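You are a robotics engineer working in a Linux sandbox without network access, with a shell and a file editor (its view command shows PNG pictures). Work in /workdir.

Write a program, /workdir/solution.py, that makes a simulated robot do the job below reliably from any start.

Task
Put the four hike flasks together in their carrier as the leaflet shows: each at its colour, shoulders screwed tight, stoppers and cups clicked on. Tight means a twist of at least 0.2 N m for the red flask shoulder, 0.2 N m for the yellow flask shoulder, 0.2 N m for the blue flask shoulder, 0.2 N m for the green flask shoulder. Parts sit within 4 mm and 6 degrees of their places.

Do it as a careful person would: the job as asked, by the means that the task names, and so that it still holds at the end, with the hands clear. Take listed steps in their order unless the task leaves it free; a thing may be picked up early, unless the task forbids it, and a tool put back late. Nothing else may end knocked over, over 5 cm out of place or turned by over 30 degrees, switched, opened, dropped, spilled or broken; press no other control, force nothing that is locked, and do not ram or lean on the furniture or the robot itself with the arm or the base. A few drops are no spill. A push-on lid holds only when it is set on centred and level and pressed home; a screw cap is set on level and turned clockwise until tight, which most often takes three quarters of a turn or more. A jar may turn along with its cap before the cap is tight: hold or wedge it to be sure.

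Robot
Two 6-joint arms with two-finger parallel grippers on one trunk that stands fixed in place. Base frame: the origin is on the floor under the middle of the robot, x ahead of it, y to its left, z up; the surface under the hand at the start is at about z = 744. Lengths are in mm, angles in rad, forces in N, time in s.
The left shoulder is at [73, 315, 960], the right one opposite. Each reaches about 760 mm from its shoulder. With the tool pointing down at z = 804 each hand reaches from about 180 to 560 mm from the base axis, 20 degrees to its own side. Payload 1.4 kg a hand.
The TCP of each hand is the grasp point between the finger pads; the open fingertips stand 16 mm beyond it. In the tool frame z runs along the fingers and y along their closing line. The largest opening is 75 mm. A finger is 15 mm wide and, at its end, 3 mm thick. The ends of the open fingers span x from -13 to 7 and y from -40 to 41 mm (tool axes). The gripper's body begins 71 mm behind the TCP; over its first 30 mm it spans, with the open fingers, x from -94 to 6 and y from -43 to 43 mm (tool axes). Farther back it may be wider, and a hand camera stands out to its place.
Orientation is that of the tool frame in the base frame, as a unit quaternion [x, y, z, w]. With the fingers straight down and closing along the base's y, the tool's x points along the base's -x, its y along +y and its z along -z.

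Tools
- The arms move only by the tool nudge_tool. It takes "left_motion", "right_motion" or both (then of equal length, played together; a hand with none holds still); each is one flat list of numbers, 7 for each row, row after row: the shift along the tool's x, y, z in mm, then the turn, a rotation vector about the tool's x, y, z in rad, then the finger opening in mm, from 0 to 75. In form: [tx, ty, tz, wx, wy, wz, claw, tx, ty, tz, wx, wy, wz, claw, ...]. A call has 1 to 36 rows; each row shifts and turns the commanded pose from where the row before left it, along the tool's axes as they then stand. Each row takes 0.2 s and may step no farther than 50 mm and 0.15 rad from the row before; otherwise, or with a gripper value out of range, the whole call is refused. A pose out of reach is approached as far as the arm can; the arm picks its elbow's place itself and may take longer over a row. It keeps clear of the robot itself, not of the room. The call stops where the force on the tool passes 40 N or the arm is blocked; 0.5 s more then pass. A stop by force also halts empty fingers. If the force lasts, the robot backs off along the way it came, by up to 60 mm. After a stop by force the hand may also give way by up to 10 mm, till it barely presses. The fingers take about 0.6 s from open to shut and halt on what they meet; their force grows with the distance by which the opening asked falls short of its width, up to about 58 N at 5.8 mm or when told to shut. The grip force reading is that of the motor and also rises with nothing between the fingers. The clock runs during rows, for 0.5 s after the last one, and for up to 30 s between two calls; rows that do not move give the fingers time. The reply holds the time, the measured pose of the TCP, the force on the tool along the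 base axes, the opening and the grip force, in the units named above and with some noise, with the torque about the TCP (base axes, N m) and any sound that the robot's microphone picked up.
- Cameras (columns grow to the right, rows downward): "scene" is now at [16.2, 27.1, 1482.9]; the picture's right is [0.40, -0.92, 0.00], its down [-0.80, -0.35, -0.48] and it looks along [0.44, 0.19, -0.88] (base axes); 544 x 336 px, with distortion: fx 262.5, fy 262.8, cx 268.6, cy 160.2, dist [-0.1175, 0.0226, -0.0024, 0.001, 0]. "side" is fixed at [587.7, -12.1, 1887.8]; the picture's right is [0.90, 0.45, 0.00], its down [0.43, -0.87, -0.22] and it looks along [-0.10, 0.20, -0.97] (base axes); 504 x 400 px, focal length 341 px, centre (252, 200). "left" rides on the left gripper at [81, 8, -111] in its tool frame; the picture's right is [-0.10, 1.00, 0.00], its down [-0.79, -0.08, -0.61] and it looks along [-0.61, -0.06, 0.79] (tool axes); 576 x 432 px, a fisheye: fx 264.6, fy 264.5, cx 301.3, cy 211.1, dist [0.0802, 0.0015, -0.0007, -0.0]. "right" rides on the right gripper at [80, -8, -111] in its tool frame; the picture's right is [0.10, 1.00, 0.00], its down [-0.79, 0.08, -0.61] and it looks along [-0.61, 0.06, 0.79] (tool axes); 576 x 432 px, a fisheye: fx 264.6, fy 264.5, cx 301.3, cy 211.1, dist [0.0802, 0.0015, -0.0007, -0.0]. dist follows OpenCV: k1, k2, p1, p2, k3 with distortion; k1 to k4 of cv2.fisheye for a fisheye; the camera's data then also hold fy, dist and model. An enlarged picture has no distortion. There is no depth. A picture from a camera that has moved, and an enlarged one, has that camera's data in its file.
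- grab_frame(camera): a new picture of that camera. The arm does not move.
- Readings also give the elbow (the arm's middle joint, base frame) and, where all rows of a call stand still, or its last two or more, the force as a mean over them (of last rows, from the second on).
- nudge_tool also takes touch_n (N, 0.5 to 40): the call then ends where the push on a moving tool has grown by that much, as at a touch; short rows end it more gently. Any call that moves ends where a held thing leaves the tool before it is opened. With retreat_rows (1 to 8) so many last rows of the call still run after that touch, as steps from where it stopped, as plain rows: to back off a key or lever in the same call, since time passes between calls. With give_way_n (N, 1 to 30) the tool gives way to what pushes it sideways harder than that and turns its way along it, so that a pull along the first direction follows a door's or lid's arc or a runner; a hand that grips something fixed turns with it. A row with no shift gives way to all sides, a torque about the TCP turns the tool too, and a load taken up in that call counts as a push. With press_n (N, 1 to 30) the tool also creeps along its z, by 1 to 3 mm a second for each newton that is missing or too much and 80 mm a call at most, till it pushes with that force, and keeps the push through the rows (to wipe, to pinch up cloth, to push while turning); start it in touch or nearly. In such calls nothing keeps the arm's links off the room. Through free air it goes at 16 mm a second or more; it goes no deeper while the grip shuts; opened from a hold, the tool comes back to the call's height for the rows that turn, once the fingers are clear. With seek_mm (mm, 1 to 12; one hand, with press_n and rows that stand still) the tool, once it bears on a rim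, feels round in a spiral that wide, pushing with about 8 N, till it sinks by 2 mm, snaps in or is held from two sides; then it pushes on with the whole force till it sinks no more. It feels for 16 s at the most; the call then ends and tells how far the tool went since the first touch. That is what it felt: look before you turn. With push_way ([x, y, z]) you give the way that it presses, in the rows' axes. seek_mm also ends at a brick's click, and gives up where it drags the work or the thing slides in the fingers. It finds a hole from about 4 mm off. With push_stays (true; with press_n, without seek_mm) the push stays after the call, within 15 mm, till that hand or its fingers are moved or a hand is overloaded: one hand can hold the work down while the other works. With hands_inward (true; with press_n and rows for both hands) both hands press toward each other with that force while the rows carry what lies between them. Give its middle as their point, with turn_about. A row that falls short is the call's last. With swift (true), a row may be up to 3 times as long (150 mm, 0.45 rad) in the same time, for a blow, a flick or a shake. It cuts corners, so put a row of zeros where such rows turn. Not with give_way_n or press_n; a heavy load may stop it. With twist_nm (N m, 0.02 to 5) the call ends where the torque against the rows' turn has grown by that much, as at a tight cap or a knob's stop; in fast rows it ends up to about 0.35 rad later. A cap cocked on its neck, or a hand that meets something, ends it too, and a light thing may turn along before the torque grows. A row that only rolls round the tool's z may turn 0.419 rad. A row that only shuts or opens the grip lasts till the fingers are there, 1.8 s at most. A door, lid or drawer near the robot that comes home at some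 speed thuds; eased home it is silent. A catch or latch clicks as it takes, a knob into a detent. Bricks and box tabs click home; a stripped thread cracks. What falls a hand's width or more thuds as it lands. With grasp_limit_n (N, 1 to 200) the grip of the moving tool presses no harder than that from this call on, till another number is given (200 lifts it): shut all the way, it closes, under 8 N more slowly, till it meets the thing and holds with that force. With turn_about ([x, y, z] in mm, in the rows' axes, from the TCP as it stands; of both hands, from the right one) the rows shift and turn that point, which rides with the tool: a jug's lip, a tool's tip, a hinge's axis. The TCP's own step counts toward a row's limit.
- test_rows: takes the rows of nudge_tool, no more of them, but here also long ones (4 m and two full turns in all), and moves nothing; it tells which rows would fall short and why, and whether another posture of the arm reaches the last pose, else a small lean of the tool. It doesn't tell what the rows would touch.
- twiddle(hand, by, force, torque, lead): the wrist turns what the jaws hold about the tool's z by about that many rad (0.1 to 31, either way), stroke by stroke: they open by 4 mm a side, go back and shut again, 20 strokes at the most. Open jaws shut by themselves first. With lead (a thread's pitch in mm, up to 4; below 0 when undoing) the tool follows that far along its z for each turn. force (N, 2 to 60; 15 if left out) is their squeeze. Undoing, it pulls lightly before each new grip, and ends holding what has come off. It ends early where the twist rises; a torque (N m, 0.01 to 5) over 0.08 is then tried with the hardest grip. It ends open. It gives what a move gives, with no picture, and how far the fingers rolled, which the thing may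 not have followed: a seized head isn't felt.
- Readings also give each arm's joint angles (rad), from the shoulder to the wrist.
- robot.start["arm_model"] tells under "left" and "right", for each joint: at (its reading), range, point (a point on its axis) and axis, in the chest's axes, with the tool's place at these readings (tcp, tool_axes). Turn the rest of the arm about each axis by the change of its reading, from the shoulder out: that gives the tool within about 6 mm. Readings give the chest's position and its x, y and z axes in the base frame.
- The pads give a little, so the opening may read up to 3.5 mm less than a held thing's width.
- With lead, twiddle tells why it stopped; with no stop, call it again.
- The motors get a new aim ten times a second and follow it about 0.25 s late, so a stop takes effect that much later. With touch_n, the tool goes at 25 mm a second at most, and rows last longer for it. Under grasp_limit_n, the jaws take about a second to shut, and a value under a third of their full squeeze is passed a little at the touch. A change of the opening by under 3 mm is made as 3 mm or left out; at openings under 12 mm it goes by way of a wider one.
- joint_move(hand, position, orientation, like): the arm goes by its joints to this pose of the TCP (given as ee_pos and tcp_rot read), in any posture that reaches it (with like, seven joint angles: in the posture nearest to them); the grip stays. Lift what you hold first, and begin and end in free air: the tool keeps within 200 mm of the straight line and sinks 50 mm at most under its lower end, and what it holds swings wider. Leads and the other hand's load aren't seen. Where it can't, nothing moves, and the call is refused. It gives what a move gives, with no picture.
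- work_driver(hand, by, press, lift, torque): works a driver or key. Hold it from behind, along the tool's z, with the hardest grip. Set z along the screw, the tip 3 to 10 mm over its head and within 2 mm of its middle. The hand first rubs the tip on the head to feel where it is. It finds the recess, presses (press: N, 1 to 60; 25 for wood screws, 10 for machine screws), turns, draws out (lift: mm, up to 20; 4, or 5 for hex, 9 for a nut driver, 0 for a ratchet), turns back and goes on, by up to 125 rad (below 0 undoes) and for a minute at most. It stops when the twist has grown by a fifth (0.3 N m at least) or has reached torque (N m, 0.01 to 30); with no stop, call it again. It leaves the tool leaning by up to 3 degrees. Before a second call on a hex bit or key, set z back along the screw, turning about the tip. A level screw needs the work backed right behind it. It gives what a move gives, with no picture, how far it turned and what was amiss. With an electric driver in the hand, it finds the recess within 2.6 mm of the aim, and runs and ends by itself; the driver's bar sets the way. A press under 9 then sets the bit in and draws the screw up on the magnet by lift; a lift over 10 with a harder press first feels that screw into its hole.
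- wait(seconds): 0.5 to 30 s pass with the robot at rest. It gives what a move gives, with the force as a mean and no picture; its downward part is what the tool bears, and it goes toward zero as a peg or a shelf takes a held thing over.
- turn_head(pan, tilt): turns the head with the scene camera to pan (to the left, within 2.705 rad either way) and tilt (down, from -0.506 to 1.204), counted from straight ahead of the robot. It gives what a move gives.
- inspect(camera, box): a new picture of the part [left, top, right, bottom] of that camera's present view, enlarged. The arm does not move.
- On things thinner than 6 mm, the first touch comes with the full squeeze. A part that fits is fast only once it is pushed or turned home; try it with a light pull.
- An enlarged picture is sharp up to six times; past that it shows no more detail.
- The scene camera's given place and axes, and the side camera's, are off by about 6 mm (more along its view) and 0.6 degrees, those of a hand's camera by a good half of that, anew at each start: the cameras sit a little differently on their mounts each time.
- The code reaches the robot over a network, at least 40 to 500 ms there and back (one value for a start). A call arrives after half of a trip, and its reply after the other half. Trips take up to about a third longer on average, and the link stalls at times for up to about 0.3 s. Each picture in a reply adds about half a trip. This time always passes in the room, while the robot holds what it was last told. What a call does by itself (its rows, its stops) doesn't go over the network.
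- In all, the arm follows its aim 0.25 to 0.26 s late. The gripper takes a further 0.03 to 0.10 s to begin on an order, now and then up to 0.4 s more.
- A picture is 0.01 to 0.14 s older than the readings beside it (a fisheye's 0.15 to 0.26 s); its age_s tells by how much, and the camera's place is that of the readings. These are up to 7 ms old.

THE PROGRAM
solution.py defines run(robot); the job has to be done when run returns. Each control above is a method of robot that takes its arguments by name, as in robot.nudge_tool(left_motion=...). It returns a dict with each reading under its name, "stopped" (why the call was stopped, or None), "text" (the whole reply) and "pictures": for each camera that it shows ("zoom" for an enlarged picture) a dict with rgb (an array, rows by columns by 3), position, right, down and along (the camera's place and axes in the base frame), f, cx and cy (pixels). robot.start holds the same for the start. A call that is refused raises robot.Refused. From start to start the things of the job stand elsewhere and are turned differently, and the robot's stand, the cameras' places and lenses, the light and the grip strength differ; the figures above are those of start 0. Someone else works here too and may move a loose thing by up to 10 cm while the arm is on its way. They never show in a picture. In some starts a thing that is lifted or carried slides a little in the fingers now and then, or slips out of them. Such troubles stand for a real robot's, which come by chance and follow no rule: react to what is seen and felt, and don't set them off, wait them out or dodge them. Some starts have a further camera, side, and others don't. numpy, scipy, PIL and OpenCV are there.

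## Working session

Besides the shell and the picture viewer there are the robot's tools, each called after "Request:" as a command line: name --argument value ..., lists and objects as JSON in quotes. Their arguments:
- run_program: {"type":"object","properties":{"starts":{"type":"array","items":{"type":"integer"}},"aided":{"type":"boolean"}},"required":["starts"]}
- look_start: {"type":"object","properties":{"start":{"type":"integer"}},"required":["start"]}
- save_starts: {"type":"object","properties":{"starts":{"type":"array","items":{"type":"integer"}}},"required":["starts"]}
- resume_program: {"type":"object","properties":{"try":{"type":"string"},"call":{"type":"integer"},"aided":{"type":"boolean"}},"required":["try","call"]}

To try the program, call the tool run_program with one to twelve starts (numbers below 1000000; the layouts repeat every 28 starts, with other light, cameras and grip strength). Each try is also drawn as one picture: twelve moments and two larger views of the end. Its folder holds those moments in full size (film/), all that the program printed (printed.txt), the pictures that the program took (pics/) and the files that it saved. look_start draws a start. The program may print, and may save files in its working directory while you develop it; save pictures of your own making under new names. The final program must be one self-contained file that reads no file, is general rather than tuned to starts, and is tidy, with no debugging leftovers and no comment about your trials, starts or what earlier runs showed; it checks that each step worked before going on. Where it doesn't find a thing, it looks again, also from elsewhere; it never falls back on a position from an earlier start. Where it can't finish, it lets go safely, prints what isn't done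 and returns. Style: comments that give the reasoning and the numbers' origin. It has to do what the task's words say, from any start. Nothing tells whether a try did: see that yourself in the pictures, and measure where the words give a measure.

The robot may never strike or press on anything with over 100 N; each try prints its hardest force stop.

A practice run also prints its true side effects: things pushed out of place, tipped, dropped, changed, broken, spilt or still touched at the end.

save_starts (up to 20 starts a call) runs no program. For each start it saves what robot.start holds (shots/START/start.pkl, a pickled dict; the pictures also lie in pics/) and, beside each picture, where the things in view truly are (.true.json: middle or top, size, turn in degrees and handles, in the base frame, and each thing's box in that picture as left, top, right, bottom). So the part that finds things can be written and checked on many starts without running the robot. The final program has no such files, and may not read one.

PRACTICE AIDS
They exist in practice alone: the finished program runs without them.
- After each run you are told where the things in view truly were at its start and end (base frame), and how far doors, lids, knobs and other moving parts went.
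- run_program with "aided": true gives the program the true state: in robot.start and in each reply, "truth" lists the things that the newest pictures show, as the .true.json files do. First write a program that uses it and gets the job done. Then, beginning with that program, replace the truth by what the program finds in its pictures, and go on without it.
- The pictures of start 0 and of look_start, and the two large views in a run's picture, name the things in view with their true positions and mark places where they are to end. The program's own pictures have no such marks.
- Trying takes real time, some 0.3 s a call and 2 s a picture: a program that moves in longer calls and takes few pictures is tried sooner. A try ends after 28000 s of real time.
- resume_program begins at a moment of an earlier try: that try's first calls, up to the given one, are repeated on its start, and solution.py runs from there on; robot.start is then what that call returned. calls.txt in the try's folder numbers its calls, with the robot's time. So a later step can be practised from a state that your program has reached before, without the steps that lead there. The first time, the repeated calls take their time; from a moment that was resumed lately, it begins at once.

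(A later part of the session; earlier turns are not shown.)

```bash
cd /workdir; cat src/e_arm.py src/f_plan.py
```

```text
# ---------------------------------------------------------------------------- moving an arm

# Measured on the arms: each joint is a spring toward its aim, and dry friction leaves it short
# of that aim by an angle that hardly depends on anything but the way it came.
STIFFNESS = np.array([80, 80, 80, 10, 10, 10]) * 1e3   # N mm per rad
FRICTION = np.array([5.3, 17, 19, 18, 11.5, 11.3]) * 1e-3
SHAKE = FRICTION * (1, 1, -1, 1, 1, 1)  # so all joints slide, but the TCP hardly moves
MOST_LEAD = 0.68  # rad: if the tool ends 0.7 rad off its aim, the robot takes it for blocked
ROW_SHIFT, ROW_TURN, ROWS_PER_CALL = 47.0, 0.14, 36     # just within what nudge_tool takes
OPEN = 75.0
PAD = np.array([-1.0, 0.0, 9.0])  # where parts are held: at any tilt the fingers end 8 mm lower


class Mishap(Exception):
    """A step did not work out. It can be tried again after a new look."""


def step_between(pose, goal):
    """The shift and turn from one pose to another, in the axes of the first."""
    step = inverse(pose) @ goal
    return np.r_[step[:3, 3], rotation_vector(step[:3, :3])]


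def in_rows(step):
    return max(np.linalg.norm(step[:3]) / ROW_SHIFT, np.linalg.norm(step[3:]) / ROW_TURN)


class Arm:
    """Steers one arm by its joints, making up for their friction and softness."""

    def __init__(self, rig, hand):
        self.rig, self.hand, self.side = rig, hand, hand.side
        self.aim, self.opening, self.parked = None, OPEN, False
        self.sag = np.zeros(6)  # how far the joints hang from their aim, friction apart

    def stuck(self, reason):
        self.aim, self.sag = None, np.zeros(6)
        return Mishap(f"the {self.side} arm {reason}")

    def anchor(self):
        """Rows count from the robot's aim, which it does not tell: so give it a known one."""
        self.aim = np.clip(self.hand.q + self.sag, JOINT_MIN, JOINT_MAX)
        pose = forward(self.side, self.aim)[0]
        self.rig.call("joint_move", hand=self.side, position=pose[:3, 3].tolist(),
                      orientation=Rotation.from_matrix(pose[:3, :3]).as_quat().tolist())

    def play(self, aims, **options):
        """Send the joints through these aims, a row for each unless that is too far."""
        if self.aim is None:
            self.anchor()
        rows, waiting = [], list(np.clip(aims, JOINT_MIN, JOINT_MAX))
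        while waiting:
            step = step_between(forward(self.side, self.aim)[0], forward(self.side, waiting[0])[0])
            if in_rows(step) > 1:
                waiting.insert(0, self.aim + (waiting[0] - self.aim) / np.ceil(in_rows(step)))
            else:
                rows.append([*step, self.opening])
                self.aim = waiting.pop(0)
        for first in range(0, len(rows), ROWS_PER_CALL):
            options[self.side + "_motion"] = np.ravel(rows[first:first + ROWS_PER_CALL]).tolist()
            reply = self.rig.call("nudge_tool", **options)
            if reply["stopped"]:
                raise self.stuck(reply["stopped"])
            if "would meet" in reply["text"]:
                raise self.stuck("would meet the robot")

    def timed(self, path, speed):
        """Rows along a path of joint angles, easing in and out. Speed is a share of the most."""
        poses = [forward(self.side, q)[0] for q in path]
        run = np.cumsum([0] + [in_rows(step_between(*pair)) + 1e-9
                               for pair in zip(poses, poses[1:])])
        count = int(run[-1] * np.pi / 2 / speed) + 2
        at = run[-1] * (1 - np.cos(np.linspace(0, np.pi, count + 1))) / 2
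        return np.array([np.interp(at, run, angles) for angles in np.transpose(path)]).T

    def joints_for(self, pose):
        q, room = self.hand.joints_for(pose)
        if room < -0.03:
            raise Mishap(f"the {self.side} arm does not reach {pose[:3, 3].round()}")
        return q

    def give(self, q):
        """How far the aim must lead the joints for the pads to push down with one newton."""
        truly = q + self.hand.error()
        pads = carry(forward(self.side, truly)[0], PAD)
        return -jacobian(self.side, truly, pads)[2] / STIFFNESS

    def follow(self, path, speed=0.9, force=0):
        """Move along the path, aiming ahead of each joint by its friction. Meanwhile push down
        with this force, or with as much of it as a stretched arm can keep up."""
        lean = self.give(path[-1]) @ forward(self.side, path[-1])[1]
        force = min(force, MOST_LEAD / np.linalg.norm(lean))
        rows = self.timed([self.hand.q, *path], speed)
        ways = np.clip(np.diff(rows, axis=0) / 2e-4, -1, 1)
        aims = [q + self.sag + force * self.give(q) + way * FRICTION
                for q, way in zip(rows[1:], ways)]
        self.play(aims if force else aims + aims[-1:] * 2)

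    def line(self, goal, speed=0.3):
        start = self.hand.pose()
        step = step_between(start, goal)
        self.follow([self.joints_for(start @ frame(rotation(part[3:]), part[:3]))
                     for part in np.linspace(step / 6, step, 6)], speed)

    def shake(self, goal, rows=0, strength=1.9):
        """Shift the aim to the goal in so many rows while shaking the joints loose. The shaking
        then dies away, which leaves them where springs and load balance, as if without friction."""
        start = self.hand.q + self.sag if self.aim is None else self.aim
        aims = [*np.linspace(start, goal, rows + 1)[1:], *[goal] * 12]
        sizes = [strength] * rows + list(np.linspace(strength, 0.6, 12))
        self.play([aim + size * SHAKE * (-1) ** ((i - rows) // 2 % 2)
                   for i, (aim, size) in enumerate(zip(aims, sizes))] + [goal] * 2)

    def settle(self, pose, sideways, height):
        """Come to rest at the pose. A stretched arm ends each shake some millimetres off by
        chance, so after four of them the tolerances widen, by up to 2.5 mm."""
        q = self.joints_for(pose)
        for count in range(9):
            share, slack = max(0.9 - 0.2 * count, 0.4), max(count - 3, 0) / 2
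            self.shake(q + self.sag)
            self.sag = np.clip(self.sag + share * (q - self.hand.q), -2 * FRICTION, 2 * FRICTION)
            if self.is_at(pose, sideways + slack, height + slack):
                return
        raise self.stuck(f"does not get to {pose[:3, 3].round()}")

    def is_at(self, pose, sideways, height):
        miss = pose[:3, 3] - self.hand.pose()[:3, 3]
        return np.linalg.norm(miss[:2]) < sideways and abs(miss[2]) < height

    def push(self, force, strength=1.0):
        """Push straight down from where the hand is."""
        self.shake(self.hand.q + self.sag + force * self.give(self.hand.q), 2, strength)

    def relax(self):
        """Take all push and twist off, so that the hand does not jump when it lets go."""
        rest = self.hand.q + self.sag
        self.play(np.linspace(rest if self.aim is None else self.aim, rest, 4)[[1, 2, 3, 3]])

    def fingers(self, opening):
        self.opening = opening
        self.play([self.hand.q + self.sag if self.aim is None else self.aim] * 4)

    def back_out(self):
        """Open a little and draw straight up; by plain rows if the arm cannot be steered here."""
        self.opening = min(self.hand.width + 20, OPEN) if self.opening == 0 else self.opening
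        try:
            self.fingers(self.opening)
            self.line(shifted(self.hand.pose(), 40 * UP))
        except Mishap:
            rows = [[*rise * self.hand.pose()[2, :3], 0, 0, 0, self.opening]
                    for rise in [0] * 4 + [8] * 5]
            self.aim = None
            self.rig.call("nudge_tool", **{self.side + "_motion": np.ravel(rows).tolist()})


class Rig:
    """The robot, with the world kept up to date on all that it reads."""

    def __init__(self, robot):
        self.robot, self.world, self.heard = robot, World(), ""
        self.arms = [Arm(self, self.world.hands[side]) for side in ("right", "left")]
        self.take(robot.start)

    def take(self, reply):
        self.reply = reply
        for side, hand in self.world.hands.items():
            turn = Rotation.from_quat(reply[side + "_tcp_rot"]).as_matrix()
            # The pose is read more finely than the joint angles, so they are taken from it.
            hand.read(backward(side, frame(turn, reply[side + "_ee_pos"]))[0],
                      reply[side + "_width"])

    def call(self, control, **arguments):
        try:
            reply = getattr(self.robot, control)(**arguments)
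        except self.robot.Refused as refusal:
            for arm in self.arms:
                arm.aim = None
            raise Mishap(f"the robot refused {control}: {refusal}") from refusal
        self.heard += "".join(line for line in reply["text"].splitlines() if "heard" in line)
        if "left_ee_pos" in reply:
            self.take(reply)
        return reply

    def go(self, arm, goal):
        path = Room(arm.hand, max(arm.opening, arm.hand.width)).route(arm.hand.q, goal)
        arm.aim, arm.parked = None, False  # over many rows the aim drifts, so anchor it anew
        arm.follow(path)
        if not arm.is_at(arm.hand.pose_at(goal), 20, 30):
            raise arm.stuck("fell short of its goal")

    def park(self, arm):
        if not arm.parked:
            self.go(arm, PARKED[arm.side])
            arm.parked = True

    def travel(self, arm, pose):
        """Bring a hand to a pose in free air. The other arm makes way first."""
        for other in self.arms:
            if other is not arm:
                self.park(other)
        self.go(arm, arm.joints_for(pose))


# ---------------------------------------------------------------------------- planning

# The leaflet's steps. The pads hold a part at the height grip, give or take the leeway; a fallen
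# one may also be taken at the spare heights. Its foot meets the flask at the height mouth, comes
# to rest at rest and ends at seat, all counted from the floor of the well. At about this tilt
# the hand sees both the part and its seat.
Step = namedtuple("Step", "grip leeway spare mouth rest seat tilt")
STEPS = {
    "case": Step(98, 6, (25, 62), 33, 0, 0, 0.5),
    "liner": Step(137, 3, (25, 65, 105), 125.5, 5, 5, 0.5),
    "shoulder": Step(14.5, 2, (7,), 151, 119, 113, 0.3),
    "stopper": Step(27.5, 2, (17, 22), 154, 139, 137, 0.4),
    "cup": Step(30, 5, (14,), 169, 132, 130, 0.4),
}
HOVER = 10.0     # a part is lined up this far over the mouth,
ARRIVE = 35.0    # after it was carried to this height over it
HEADINGS = np.radians(np.arange(-180, 180, 10))
SPINS = np.array([frame(about(2, heading)) for heading in HEADINGS])
HOPELESS = 30.0  # the cost from which a move is not tried


def opening_for(part):
    return min(2 * part.shape.radius + 24, OPEN)


def grip_at(height, tilt):
    """The tool's pose in the axes of the part that it holds."""
    return tool_pose(height * UP, 0, tilt) @ frame(place=-PAD)


def pinched(tool, place):
    """The point of a part's axis that is between the pads, in the part's axes."""
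    return carry(inverse(place) @ tool, PAD) * UP


def holding(place, grip, like):
    """The tool's pose for this grip on a round part at this place, heading like another pose."""
    heading = bearing(place[:3, :3].T @ like[:3, 1]) - bearing(grip[:3, 1])
    return place @ frame(about(2, heading)) @ grip


def stance(shape, heading, lean):
    """A round shape's pose on the table, with its middle over the origin."""
    turn = about(2, heading) @ about(1, lean)
    return frame(turn, [*(-turn @ shape.middle)[:2], shape.extent(-turn[2])])


def stances(shape, leans):
    """Upright, upside down, and lying at these leans toward every second heading."""
    return [stance(shape, *way) for way in [(0, 0), (0, np.pi), *box(HEADINGS[::2], leans)]]


def stands(place):
    return place[2, 2] > 0.97


def backed_off(tool, shape, place):
    """The tool drawn off the part, as nearly upward as its pads can slide, and a little back."""
    way = unit(UP - tool[2, 1] * tool[:3, 1])
    clear = (place[:3, 3] - carry(tool, PAD)) @ way + shape.extent(way @ place[:3, :3]) + 30
    return shifted(tool, (clear + 25 * tool[:3, 2] @ way) * way - 25 * tool[:3, 2])


def hand_balls(opening):
    """Balls (x, y, z, radius) in tool axes that cover fingers, body, motor and camera."""
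    balls = [(x, sign * (opening + thick) / 2, z, thick / 2) for sign in (-1, 1)
             for z, back, thick in ((14, -7, 4), (4, -15, 5.5), (-10, -24, 6.5), (-24, -38, 11),
                                    (-40, -64, 18), (-56, -93, 24))
             for x in np.linspace(back + thick / 2, 7 - thick / 2, 3 - back // 40)]
    balls += box((-78, -44, -10), (-28, 0, 28), [-84], [19])
    return np.array(balls + [(-44, 0, -115, 31), (-44, 0, -145, 31), (15, 0, -120, 16),
                             (48, 0, -124, 16), (83, 0, -120, 23)])


class Room:
    """What an arm has to keep clear of, as things stand now."""

    def __init__(self, hand, opening, but=()):
        world, self.hand, self.balls = hand.world, hand, hand_balls(opening)
        self.tips = np.array(box((-7, 7), (-opening / 2 - 3, opening / 2 + 3), [16]))
        self.floor, self.solids = world.table.pose()[2, 3], []
        for thing in world.known():
            if thing in but:
                continue
            if thing.parent is hand:
                skin = np.vstack([circle(thing.shape.radius, z, np.arange(0, 6.2, 0.63))[0]
                                  for z in np.linspace(0, thing.shape.height, 5)])
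                skin = carry(inverse(hand.pose()) @ thing.pose(), skin)
                self.balls = np.vstack([self.balls, np.pad(skin, ((0, 0), (0, 1)))])
            else:
                self.solids.append((thing.shape, inverse(thing.pose())))
        self.radii = np.r_[self.balls[:, 3], 36, 42, 45, 42, 42]

    def gaps(self, postures):
        """For each posture, the arm's distance from each solid, the table and the plate."""
        centres = []
        for q in postures:
            tool, axes, (*_, elbow, fourth, wrist, _) = forward(self.hand.side,
                                                                q + self.hand.error())
            centres.append(np.vstack([carry(tool, self.balls[:, :3]), wrist, wrist - 63 * axes[4],
                                      np.linspace(fourth, elbow, 5)[:3]]))
        centres = np.array(centres) + self.hand.shift()
        gaps = [shape.distance(carry(back, centres)) for shape, back in self.solids]
        # Fingertips may come close to the table, as the soft arm makes a touch harmless.
        gaps.append(centres[..., 2] - self.floor + 6 * (self.radii < 4))
        # The robot keeps off its plate by its readings, which are up to 15 mm off at the camera.
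        gaps.append(PLATE.distance(centres) - 15)
        return np.min(gaps - self.radii, axis=2).T

    def lift(self, tool):
        """How far a hand that leans has to be raised for its lower finger to clear the table."""
        return max(self.floor + 1 - carry(tool, self.tips)[:, 2].min(), 0)

    def costs(self, shape, place, grip, rise):
        """How bad each heading is for taking or leaving a part at a place, by way of this rise:
        for being near things, the joints' limits or a snag, and for a twisted or leaning hand."""
        costs, postures = np.full(len(HEADINGS), np.inf), []
        for i, tool in enumerate(place @ SPINS @ grip):
            if tool[2, 2] > 0 or abs(tool[2, 1]) > 0.8 or self.lift(tool) > 7:
                continue
            tool = shifted(tool, self.lift(tool) * UP)
            q, room = self.hand.joints_for(tool)
            if room > 0:
                others, rooms = zip(self.hand.joints_for(shifted(tool, rise * UP)),
                                    self.hand.joints_for(backed_off(tool, shape, place)))
                if min(rooms) > 0:
                    costs[i] = (0.12 / (min(room, *rooms) + 0.02) + q[4] ** 2 + 0.15 * q[5] ** 2
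                                + 12 * tool[2, 1] ** 2)
                    costs[i] += 3 * sum(in_rows(step_between(tool, snag)) < 2
                                        for snag in self.hand.snags)
                    postures += [q, *others]
        if postures:
            gaps = self.gaps(postures).reshape(len(postures) // 3, 3, -1).min(axis=1)
            costs[costs < np.inf] += nearness(gaps)
        return np.where(costs < HOPELESS, costs, np.inf)

    def route(self, start, goal):
        """A short and clear path of joint angles: up and in, across, out and down."""
        def corners(q):
            pose, plane = self.hand.pose_at(q), about(2, q[0])
            return np.clip([self.hand.joints_for(shifted(pose, plane @ (-back, 0, up)))[0]
                            for up in (0, 50, 110, 190) for back in (0, 70, 160)],
                           JOINT_MIN + 0.03, JOINT_MAX - 0.03)

        def length(a, b):
            return np.linalg.norm((a - b) * (1, 1, 0.8, 0.5, 0.4, 0.3))

        def leg(a, b):
            return np.linspace(a, b, int(length(a, b) / 0.05) + 2)

        def ends(q):
            return [(c, length(q, c), self.gaps(leg(q, c)).min(axis=0)) for c in corners(q)]

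        def cost(way, gaps):
            return 0.8 * way + nearness(gaps - 10)  # a moving arm strays by some 10 mm

        choices = [(a, b, out + length(a, b) + down, np.minimum(first, last))
                   for (a, out, first), (b, down, last) in box(ends(start), ends(goal))]
        best, path = np.inf, None
        for a, b, way, gaps in sorted(choices, key=lambda choice: cost(*choice[2:])):
            if cost(way, gaps) > best - 0.05:
                break
            total = cost(way, np.minimum(gaps, self.gaps(leg(a, b)).min(axis=0)))
            if total < best:
                best, path = total, [*leg(start, a), *leg(a, b), *leg(b, goal)]
        if best > cost(0, self.gaps([start, goal]).min(axis=0)) + HOPELESS:
            raise Mishap(f"the {self.hand.side} arm has no clear way")
        return path


def nearness(gaps):
    """A cost for gaps under 50 mm: 1 for one of 10 mm, and hopeless at a touch."""
    return np.linalg.norm(12 / np.clip(gaps, 0.3, 50) - 12 / 50 + np.maximum(-gaps, 0), axis=-1)


def fastens(part, grip):
    """A hand that is tilted by over 55 degrees can set a shoulder on, but hardly swing round it."""
    return part.kind != "shoulder" or grip[2, 2] < -0.57


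def best_stroke(costs):
    """The cost and the two end headings of the best span for screwing stroke by stroke."""
    spans = [(costs[i:j + 1].max() + 2.5 / (HEADINGS[j] - HEADINGS[i]), HEADINGS[j], HEADINGS[i])
             for i in range(len(costs)) for j in range(i + 2, min(i + 14, len(costs)))]
    return min(spans)


# The arm takes the part with this grip and about this pose of the tool, and brings it to the
# place: its seat, or else a spot on the table from which it can be taken better.
Move = namedtuple("Move", "cost arm part grip tool place final", defaults=[None] * 6)


class Planner:
    """Chooses arm, grip and way for a part. The same tilt of the hand has to do at both ends of
    a move, but as all parts are round, the headings are free."""

    def __init__(self, arms, part, flask):
        self.arms, self.part, self.flask, self.step = arms, part, flask, STEPS[part.kind]
        self.goals = [(flask.place(self.step.seat), 0)]  # places, with the cost from there on
        self.in_mouth, self.known_costs = flask.has_in_mouth(part), {}

    def leaving(self, arm, grip, place, final):
        """The cost of leaving the part at the place, and the tool's pose for it."""
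        room = Room(arm.hand, opening_for(self.part), [self.part, *self.flask.parts * final])
        costs = room.costs(self.part.shape, place, grip,
                           ARRIVE + final * (self.step.mouth - self.step.seat))
        cost, heading = costs.min(), HEADINGS[costs.argmin()]
        if final and not fastens(self.part, grip):
            cost += np.inf if self.in_mouth else 9  # about what it costs to take it anew
        elif final and self.part.kind == "shoulder":
            cost, *ends = best_stroke(costs)
            heading = np.mean(ends)
        cost += final * 15 * (np.arctan2(grip[0, 2], -grip[2, 2]) - self.step.tilt) ** 2
        return cost, place @ frame(about(2, heading)) @ grip

    def takings(self, place):
        """The ways to take the part from this place, best first, as moves without a goal."""
        step, shape, moves = self.step, self.part.shape, []
        grips = (box([step.grip], np.arange(0.1, 1.45, 0.1)) if stands(place)
                 else box([step.grip, *step.spare], np.arange(-3.1, 3.15, 0.15)))
        for arm in self.arms:
            room = Room(arm.hand, opening_for(self.part),
                        [self.part] + (self.flask.parts if self.in_mouth else []))
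            for height, tilt in grips:
                grip = grip_at(height, tilt)
                if min(shape.distance(carry(grip, room.balls[:, :3])) - room.balls[:, 3]) > 4:
                    costs = room.costs(shape, place, grip, ARRIVE)
                    tool = place @ SPINS[costs.argmin()] @ grip
                    cost = costs.min() + 3 * (np.arccos(-tool[2, 2]) - step.tilt) ** 2
                    moves.append(Move(cost, arm, self.part, grip, tool, final=height == step.grip))
        return sorted([move for move in moves if move.cost < np.inf], key=lambda move: move.cost)

    def best_move(self, takings):
        """The best of these takings, each with the best of the goals."""
        best = Move(np.inf)
        for (i, (place, onward)), move in box(enumerate(self.goals), takings):
            if move.cost + onward < best.cost and (move.final or i):
                key = i, move.arm, move.grip.tobytes()
                if key not in self.known_costs:
                    self.known_costs[key] = self.leaving(move.arm, move.grip, place, i == 0)[0]
                cost = move.cost + self.known_costs[key] + onward
                if cost < best.cost:
                    best = move._replace(cost=cost, place=place, final=i == 0)
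        return best

    def next_move(self, standing=(), lying=()):
        """The best first move. If the seat is hard to get to at once, the part may first stand at
        one of these places, and before that lie at one. Each stop costs 3 in itself. A part in
        the mouth stays there, as it may already hold and would take the flask along."""
        takings = self.takings(self.part.pose())
        best = self.best_move(takings)
        for places, least in ((standing, 6), (lying, 14)):
            if takings and not self.in_mouth and best.cost > takings[0].cost + least:
                self.goals += [(place, self.best_move(self.takings(place)).cost + 3)
                               for place in places]
                best = self.best_move(takings)
        return best
```

```bash
cd /workdir; cat src/g_sight.py src/b_shapes.py
```

```text
# ---------------------------------------------------------------------------- looking

# Postures in which the arms are high, and out of the head's view and of each other's way.
PARKED = {"left": np.array([1.9, 0.15, 1.45, 1.0, 0, 0]),
          "right": np.array([-0.6, 0, 1.6, 1.2, 0, 0])}
# Poses (place, heading, tilt) from which the hand cameras overlook the table. All joints differ
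# among them, which tells the joints' errors apart.
LOOKOUTS = {
    "right": [((400, -50, 1020), 1.2, 0.6), ((300, 50, 990), 0.1, 0.45),
              ((350, -20, 980), 0.9, 0.2), ((520, -110, 980), 0.9, 0.5),
              ((330, -250, 1000), 0.2, 0.6)],
    "left": [((330, 400, 990), -0.5, 0.45), ((330, 60, 1000), 0.3, 0.5),
             ((360, 250, 980), 0, 0.15), ((400, 300, 1040), 0.1, 0.7),
             ((490, 500, 975), -0.4, 0.5), ((280, 560, 990), 0.7, 0.4)],
}
HEAD_PANS = (0.35, -0.15, 0.8)  # from the first, the head sees all that the arms can reach


def shows(matches, thing):
    """Whether the thing, or one that rides on it, is seen in its place."""
    return any(match.good and other.rides_on(thing) for other, match in matches.items())


class Sight:
    """Keeps the world in step with what the cameras see."""

    def __init__(self, rig):
        self.rig, self.world = rig, rig.world
        self.calibrated = set()  # the cameras whose pose has been found
        self.doubted = set()     # the things that a hand did not find in their place

    def picture(self, camera, part=None):
        reply = (self.rig.call("inspect", camera=camera, box=[int(edge) for edge in part])
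                 if part is not None else self.rig.call("grab_frame", camera=camera))
        return next(iter(reply["pictures"].values()))

    def review(self, picture, camera):
        """Fit all known things to the picture, those first that tell most about the camera."""
        world, matches = self.world, {}
        eye = camera.pose()[:3, 3]
        for thing in sorted(world.known(), key=lambda thing: (
                thing is not world.carrier, thing is world.leaflet,
                np.linalg.norm(thing.middle() - eye) / thing.shape.reach)):
            matches[thing] = match = world.match(picture, camera, thing)
            if match.good:
                match.accept()
                self.calibrated.add(camera)
            elif camera not in self.calibrated:
                break
        return matches

    def look(self, arm):
        """Look through a hand's camera. Gives the picture and each thing's match with it."""
        hand, picture = arm.hand, Picture(self.picture(arm.side))
        if not hand.camera.parent:
            mount = inverse(forward(arm.side, hand.q)[0]) @ picture.pose_read
            hand.camera.attach(hand, hand.pose() @ mount, HAND_MOUNT)
        for thing in self.world.known():
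            if thing.parent in (self.world.table, self.world.carrier):
                thing.loosen(0.15)
        return picture, self.review(picture, hand.camera)

    def lookouts(self):
        """Look from each lookout in turn, and yield the arm, its picture and the matches."""
        for arm in self.rig.arms:
            for lookout in LOOKOUTS[arm.side]:
                self.rig.travel(arm, tool_pose(*lookout))
                picture, matches = self.look(arm)
                fingers = self.world.match(picture, arm.hand.camera, arm.hand.gripper)
                if fingers.good and arm.opening == OPEN:
                    fingers.accept()
                if arm.hand.camera in self.calibrated:
                    yield arm, picture, matches

    def tour(self):
        """The views from all lookouts. The parts that they speak against are forgotten."""
        views, evidence = [], Counter()
        for arm, picture, matches in self.lookouts():
            views.append(View(picture, arm.hand.camera))
            evidence.update({thing: match.evidence for thing, match in matches.items()})
        for part in self.world.parts:
            if part.parent is self.world.table and evidence[part] < -0.2:
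                part.parent = None
        return views

    def close_ups(self, place):
        """Views of a place from the lookouts, nearest first, enlarged three times."""
        views = []
        for arm, whole, _ in self.lookouts():
            seen, half = carry(inverse(arm.hand.camera.pose()), place), whole.size / 6
            if unit(seen)[2] > 0.65:  # farther aside, an enlargement is stretched too much
                centre = np.clip(whole.pixels(seen), half, whole.size - half)
                close = self.picture(arm.side, [*centre - half, *centre + half])
                views.append(View(Picture(close, whole.cast), arm.hand.camera))
        return sorted(views, key=lambda view: np.linalg.norm(view.eye[:3, 3] - place))

    def overview(self, pan):
        """The head's view of the table, from 3 x 3 enlargements: a stopper is 10 px wide in one."""
        for arm in self.rig.arms:
            self.rig.park(arm)
        self.rig.call("turn_head", pan=pan, tilt=1.0)
        size = np.tile(self.rig.robot.start["pictures"]["scene"]["rgb"].shape[1::-1], 2)
        tiles = [np.clip((i, j, i + 1, j + 1) * size / 3 + (-2, -2, 2, 2), 0, size)
                 for i, j in box(range(3), range(3))]
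        picture = Picture(stitch([self.picture("scene", tile) for tile in tiles]))
        self.world.head.attach(None, picture.pose_read, HEAD_MOUNT)
        self.calibrated.add(self.world.head)
        while self.doubted:
            self.doubted.pop().parent = None
        matches = self.review(picture, self.world.head)
        for thing, match in matches.items():
            missed = match.visible if thing is self.world.carrier else match.gone
            if missed and not shows(matches, thing) and thing.parent is self.world.table:
                thing.parent = None
        return picture

    def search(self, picture, camera, things, cells):
        """Search the cells for these things, standing upright. The carrier may be turned any
        way, and the leaflet faces the robot."""
        turns = {"carrier": np.arange(0, 2 * np.pi, 0.06), "leaflet": np.arange(-0.5, 0.5, 0.025)}
        for name, like in itertools.groupby(things, key=str):
            stances = [frame(about(2, turn)) for turn in turns.get(name, [0])]
            self.world.search(picture, camera, list(like), stances, cells)

    def lost(self):
        """The parts whose place is not known, the tall ones first, as they may hide others."""
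        return sorted([part for part in self.world.parts if not part.parent],
                      key=lambda part: -part.shape.height)

    def search_landmarks(self, picture):
        """Search the head's view for the carrier and the leaflet, as far as they are lost."""
        world = self.world
        # The search takes long for a thing that may be turned, so begin in the likeliest area.
        for cells in (cells_around(WORK_MIDDLE, 200), ALL_CELLS):
            if not world.carrier.parent:
                self.search(picture, world.head, [world.carrier], cells)
        if world.carrier.parent and not world.leaflet.parent:
            behind = world.carrier.middle() + (200, 0, 0)
            self.search(picture, world.head, [world.leaflet], cells_around(behind, 150))

    def candidates(self, part, view):
        """The poses, on the table or on the carrier, in which one view may show a fallen part."""
        world, poses = self.world, []
        for height, cells, count in ((0, ALL_CELLS, 16),
                                     (30, cells_around(world.carrier.middle(), 180), 24)):
            raised = [shifted(pose, height * UP) for pose in stances(part.shape, [np.pi / 2])]
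            for pose in world.scan(view.picture, view, part, raised, cells):
                if len(poses) < count and not any(
                        np.allclose(carry(pose - other, part.shape.middle), 0, atol=15)
                        and abs(pose[:3, 2] @ other[:3, 2]) > 0.85 for other in poses):
                    poses.append(pose)
        return poses

    def examine(self, part, seats):
        """From afar, the ends of a part look alike, and so may other things. Close-ups decide."""
        pose, middle, shape = part.pose(), part.middle(), part.shape
        leaning = [twist(np.r_[along * shape.height * pose[:3, 2], turn * pose[:3, 0]], middle)
                   @ pose for along, turn in box((0, -0.17, 0.17), (0, np.pi))]
        resting = [shifted(way, [*middle[:2], self.world.table.pose()[2, 3]])
                   for way in stances(shape, shape.leans)]
        part.parent = None
        views = self.close_ups(middle)
        self.world.judge(part, box(leaning, [LEANING]) + box(seats, [IN_MOUTH])
                         + box(resting, [RESTING]), views, 0.09 * len(views))

    def search_fallen(self, part, seats, fresh, views):
        """Search each fresh view for a lost part, and let all views judge what it offers."""
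        refuted = []
        for view in fresh:
            guesses = box(self.candidates(part, view), [LEANING]) + box(seats, [IN_MOUTH])
            guesses = [(pose, doubt) for pose, doubt in guesses if not any(
                np.allclose(carry(pose, part.shape.middle), place, atol=25) for place in refuted)]
            others = [other for other in views if other is not view]
            self.world.judge(part, guesses, [view] + others, 0.27)
            if part.parent:
                refuted.append(part.middle())
                self.examine(part, seats)
            if part.parent:
                return

    def find_lost(self, seats, untouched=False):
        """Look for all things whose place is not known, from ever more views. Untouched parts
        stand upright. The function seats gives a part's poses in flasks that it may fall into."""
        world, views = self.world, []
        for pan in HEAD_PANS:
            picture = self.overview(pan)
            self.search_landmarks(picture)
            if not world.carrier.parent:
                continue
            if self.lost():
                if untouched:
                    self.search(picture, world.head, self.lost(), ALL_CELLS)
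                fresh = [View(picture, world.head)] + ([] if views else self.tour())
                views += fresh
                for part in self.lost():
                    self.search_fallen(part, seats(part), fresh, views)
            if not self.lost():
                return

    def confirm_carrier(self, arm):
        """Make sure that the carrier is where it should be. A hand that is tilted far out does
        not see what is below it; then it draws back to look, high over all things."""
        carrier, here, base = self.world.carrier, arm.hand.q, ARM_BASE[arm.side]
        if not shows(self.look(arm)[1], carrier):
            heading = bearing(carrier.middle() - base)
            self.rig.travel(arm, tool_pose(base + about(2, heading) @ (320, 0, 100), heading, 0.4))
            self.confirm(arm, carrier)
            self.rig.go(arm, here)

    def confirm(self, arm, thing):
        """Make sure that the thing is where the hand is about to work on it."""
        world, before = self.world, thing.middle()
        thing.loosen(3)
        picture, matches = self.look(arm)
        # A part that lies among others is often half hidden. The fingers will tell, then.
        there = shows(matches, thing) or not (stands(thing.pose()) or matches[thing].gone)
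        for other, match in matches.items():
            if other.parent is world.table and other is not world.leaflet and (
                    match.gone or (other is thing and not there)):
                # Someone may have moved it, by up to 100 mm. If it is not found, the arms
                # still keep clear of its old place.
                old = other.pose()
                self.search(picture, arm.hand.camera, [other], cells_around(other.middle(), 110))
                if not other.parent:
                    other.put(world.table, old, FIXED)
                    self.doubted.add(other)
                elif other is thing:
                    there = True
        if not there or np.linalg.norm(thing.middle() - before) > 12:
            raise Mishap(f"the {thing} is no longer where it was")


# ---------------------------------------------------------------------------- shapes

COLOURS = ("red", "yellow", "blue", "green")


def circle(radius, height, angles):
    """Points on a level circle about the z axis, and their tangents."""
    c, s = np.cos(angles), np.sin(angles)
    return np.c_[radius * c, radius * s, 0 * c + height], np.c_[-s, c, 0 * c]


class Turned:
    """A solid of revolution. Its profile of (radius, height) runs up the outside and back
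    down the inside; marks are the profile's corners that show as edges from the front too,
    top is how the middle of its top looks, where that tells it from other things, and leans
    are the angles from upright, in degrees, at which it can lie on its side, steadiest first."""

    def __init__(self, profile, marks, top=None, leans=(90,)):
        self.profile, self.marks, self.top = np.array(profile, float), marks, top
        self.leans = np.radians(leans)
        self.radius, self.height = self.profile.max(axis=0)
        self.middle = UP * self.height / 2
        self.reach, self.width = np.hypot(self.radius, self.height / 2), self.radius
        self.along = unit(np.diff(self.profile, axis=0))
        self.normal = np.c_[self.along[:, 1], -self.along[:, 0]]
        self.ways = circle(1.0, 0.0, np.linspace(-np.pi / 2, np.pi / 2, 9))[0][:, :2].T
        self.extents = (self.profile @ self.ways).max(axis=0)

    def extent(self, way):
        """How far the shape reaches from its origin in this direction."""
        return np.max(self.profile @ (np.linalg.norm(way[:2]), way[2]))

    def distance(self, points):
        """How far points are from the shape's convex hull."""
        planar = np.stack([np.hypot(points[..., 0], points[..., 1]), points[..., 2]], axis=-1)
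        return (planar @ self.ways - self.extents).max(axis=-1)

    def hides(self, points, eye):
        """Whether the sight line from each point to the eye crosses a cone of the profile."""
        length = np.linalg.norm(eye - points, axis=1)
        way = (eye - points) / length[:, None]
        start, step = self.profile[:-1], np.diff(self.profile, axis=0)
        rise = np.where(abs(step[:, 1:]) < 0.02, 0.02, step[:, 1:])
        slope = step[:, :1] / rise
        r0, r1 = start[:, :1] + slope * (points[:, 2] - start[:, 1:]), slope * way[:, 2]
        a = (way[:, :2] ** 2).sum(1) - r1 ** 2 + 1e-12
        b = (points[:, :2] * way[:, :2]).sum(1) - r0 * r1
        square = b * b - a * ((points[:, :2] ** 2).sum(1) - r0 ** 2)
        hidden = np.zeros(len(points), bool)
        for sign in (-1, 1):
            t = (sign * np.sqrt(np.maximum(square, 0)) - b) / a
            share = (points[:, 2] + t * way[:, 2] - start[:, 1:]) / rise
            hidden |= ((square > 0) & (t > 0.7) & (t < length) & (abs(share - 0.5) <= 0.5)).any(0)
        return hidden

    def contour(self, eye, step):
        """Points and tangents of the silhouette and the marks, about a step apart."""
        away, toward = np.hypot(eye[0], eye[1]) + 1e-6, bearing(eye)
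        pieces = []
        for i, (corner, along, normal) in enumerate(zip(self.profile, self.along, self.normal)):
            side = self.profile[i + 1] - corner
            count = int(round(np.linalg.norm(side) / step))
            if normal[0] > 0.05 and count:
                cosine = (corner[0] - normal[1] * (eye[2] - corner[1]) / normal[0]) / away
                line = corner + np.outer((np.arange(count) + 0.5) / count, side)
                for sign in (-1, 1) if abs(cosine) < 1 else ():
                    plane = np.array([about(2, toward + sign * np.arccos(cosine))[:, 0], UP])
                    pieces.append((line @ plane, np.tile(along @ plane, (count, 1))))
            if i and corner[0] > 0:
                angles = np.arange(0, 2 * np.pi, step / corner[0])
                before, after = [n[0] * (away * np.cos(angles) - corner[0])
                                 + n[1] * (eye[2] - corner[1]) > 0
                                 for n in self.normal[i - 1:i + 1]]
                convex = self.normal[i - 1] @ along < 0
                shows = ((before != after) & convex) | (before & after & (i in self.marks))
                pieces.append(circle(*corner, angles[shows] + toward))
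        return [np.vstack(part) for part in zip(*pieces)]

    def patches(self, eye, colour):
        """Points of the outside that face the eye, under the colour that they should show."""
        heights = np.linspace(0.1, 0.95, 6) * self.height
        top = self.profile[:, 1].argmax()
        radii = np.interp(heights, self.profile[2:top + 1, 1], self.profile[2:top + 1, 0])
        angles = bearing(eye) + np.linspace(-1.0, 1.0, 5)
        found = {colour: np.vstack([circle(r - 2, z, angles)[0] for r, z in zip(radii, heights)])}
        if self.top and eye[2] - self.height > 0.2 * np.hypot(eye[0], eye[1]):
            found[self.top] = circle(7, self.height, np.arange(6.0))[0]
        return found


class Faceted:
    """A convex solid with lines on it that show as edges, and coloured patches."""

    def __init__(self, corners, lines=(), patches=None):
        self.corners = np.array(corners, float)
        self.planes = np.unique(ConvexHull(self.corners).equations.round(6), axis=0)
        self.middle = self.corners.mean(axis=0)
        self.reach = self.width = np.linalg.norm(self.corners - self.middle, axis=1).max()
        self.lines, self.coloured = [np.array(line, float) for line in lines], patches or {}

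    def distance(self, points):
        """How far points are outside the farthest face: their distance, or a bit less."""
        return (points @ self.planes[:, :3].T + self.planes[:, 3]).max(axis=-1)

    def hides(self, points, eye):
        out = points @ self.planes[:, :3].T + self.planes[:, 3] + 0.3
        rate = (eye - points) @ self.planes[:, :3].T + 1e-9
        enters = np.where(rate < 0, -out / rate, 0).max(axis=1)
        return enters < np.where(rate > 0, -out / rate, 1).min(axis=1)

    def contour(self, eye, step):
        points, tangents = [], []
        for line in self.lines:
            sides = np.diff(line, axis=0)
            run = np.r_[0, np.cumsum(np.linalg.norm(sides, axis=1))]
            at = np.arange(min(step, run[-1]) / 2, run[-1], step)
            which = np.searchsorted(run, at) - 1
            tangents.append(unit(sides[which]))
            points.append(line[which] + (at - run[which])[:, None] * tangents[-1])
        return np.vstack(points), np.vstack(tangents)

    def patches(self, eye, colour):
        return self.coloured


def box(*spans):
    return list(itertools.product(*spans))


# All sizes below were measured on enlarged pictures of the parts and of the gripper.
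WELLS = {colour: np.array([-120.0 + 80 * i, 10.0, 7.0]) for i, colour in enumerate(COLOURS)}


class Carrier(Faceted):
    """The wooden block: four wells of radius 30.5 with a 2 mm chamfer, a label before each."""

    def __init__(self):
        def loop(xs, first, second):
            return [(xs[i], *(first, second)[j])
                    for i, j in ((0, 0), (1, 0), (1, 1), (0, 1), (0, 0))]
        lines, labels = [loop((-165, 165), (-54, 40), (54, 40))], {}
        for colour, (x, _, _) in WELLS.items():
            lines.append(loop((x - 28, x + 28), (-49.5, 40.3), (-28.5, 40.3)))
            lines.append(loop((x - 28, x + 28), (-54.3, 10), (-54.3, 30)))
            labels[colour] = np.array(box(x + np.linspace(-24, 24, 5), (-46.5, -31.5), [40.3]))
        # The solid ends below the chamfers, so that it does not hide their lower edges.
        super().__init__(box((-165, 165), (-54, 54), (0, 38)), lines, labels)

    def contour(self, eye, step):
        pieces = [super().contour(eye, 1.5 * step)]
        out, tangents = circle(1.0, 0.0, np.arange(0, 2 * np.pi, step / 32.5))
        for x, y, _ in WELLS.values():
            rim = np.array([x, y, 40]) + 32.5 * out
            faces_eye = ((eye - rim) * (UP - out)).sum(axis=1) > 0
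            pieces.append((rim - 2 * faces_eye[:, None] * (out + UP), tangents))
        return [np.vstack(part) for part in zip(*pieces)]


def leaflet_board():
    """The leaning board, with its foot along y: its edges and the rules of its 4 x 2 panels."""
    lean = about(1, 0.54)
    lines = [[(0, -212, z), (0, 212, z)] for z in (0, 139, 271.5, 302)]
    lines += [[(0, y, 8), (0, y, 271)] for y in (-212, -101.5, 0, 101.5, 212)]
    corners = box((0, 4), (-212, 212), (0, 302))
    return Faceted(np.array(corners) @ lean.T, np.array(lines, float) @ lean.T)


def finger(sign):
    """A finger in tool axes, with its pad in the plane y = 0."""
    corners = ((7, 17, 4.5), (-8, 17, 4.5), (-66, -42, 22), (10, -62, 30))
    return Faceted([(x, sign * y, z) for x, z, thick in corners for y in (-1, thick)])


def gripper():
    """The gripper's body. Its lines are the open fingers as their own camera sees them."""
    edge = np.array([(-31.2, 37.5, -22), (-15, 37.5, 4), (4.6, 37.5, 16), (4.6, 40.8, 16),
                     (6, 43.2, -2), (7, 43.8, -12), (7, 55.3, -40)])
    return Faceted(box((-94, 12), (-48, 48), (-190, -58)), [edge, edge * (1, -1, 1)])


SHAPES = {
    "case": Turned([(0, 0), (27.3, 0), (29.55, 2.4), (29.5, 22), (29.9, 27), (29.9, 88),
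                    (29.6, 93), (29.65, 112.8), (26.55, 112.8), (26.4, 124.9), (24.5, 125.3),
                    (24.5, 3), (0, 3)], marks=[10]),
    "liner": Turned([(0, 0), (20, 0), (22.2, 1.4), (23.1, 4), (23.15, 117.6), (16, 128.8),
                     (15.9, 145.4), (12.1, 145.6), (12.1, 3), (0, 3)], marks=[7], top="dark"),
    "shoulder": Turned([(26.8, 14), (26.8, 0), (29.9, 0), (29.85, 16.7), (26.3, 16.7),
                        (26.4, 26.5), (20.3, 39.6), (16.9, 40.1), (16.9, 33), (26.8, 14)],
                       marks=[1, 7], leans=(115, 90)),
    "stopper": Turned([(0, 0), (9.5, 0), (11.7, 4), (12.1, 7), (12.1, 11), (11.7, 14.3),
                       (15.9, 14.3), (15.9, 29.5), (15.3, 30.2), (0, 30.2)],
                      marks=[3, 4, 8], top="white", leans=(90, 70)),
    "cup": Turned([(25.5, 44), (27, 0), (29.75, 0), (29.7, 9), (28.3, 43.8), (25.8, 47),
                   (0, 47)], marks=[1], leans=(92,)),
    "carrier": Carrier(),
    "leaflet": leaflet_board(),
    "gripper": gripper(),
}
FINGERS = {sign: finger(sign) for sign in (-1, 1)}
PLATE = Faceted(box((-80, 160), (-430, 430), (700, 863)))  # the arms are mounted on it
```

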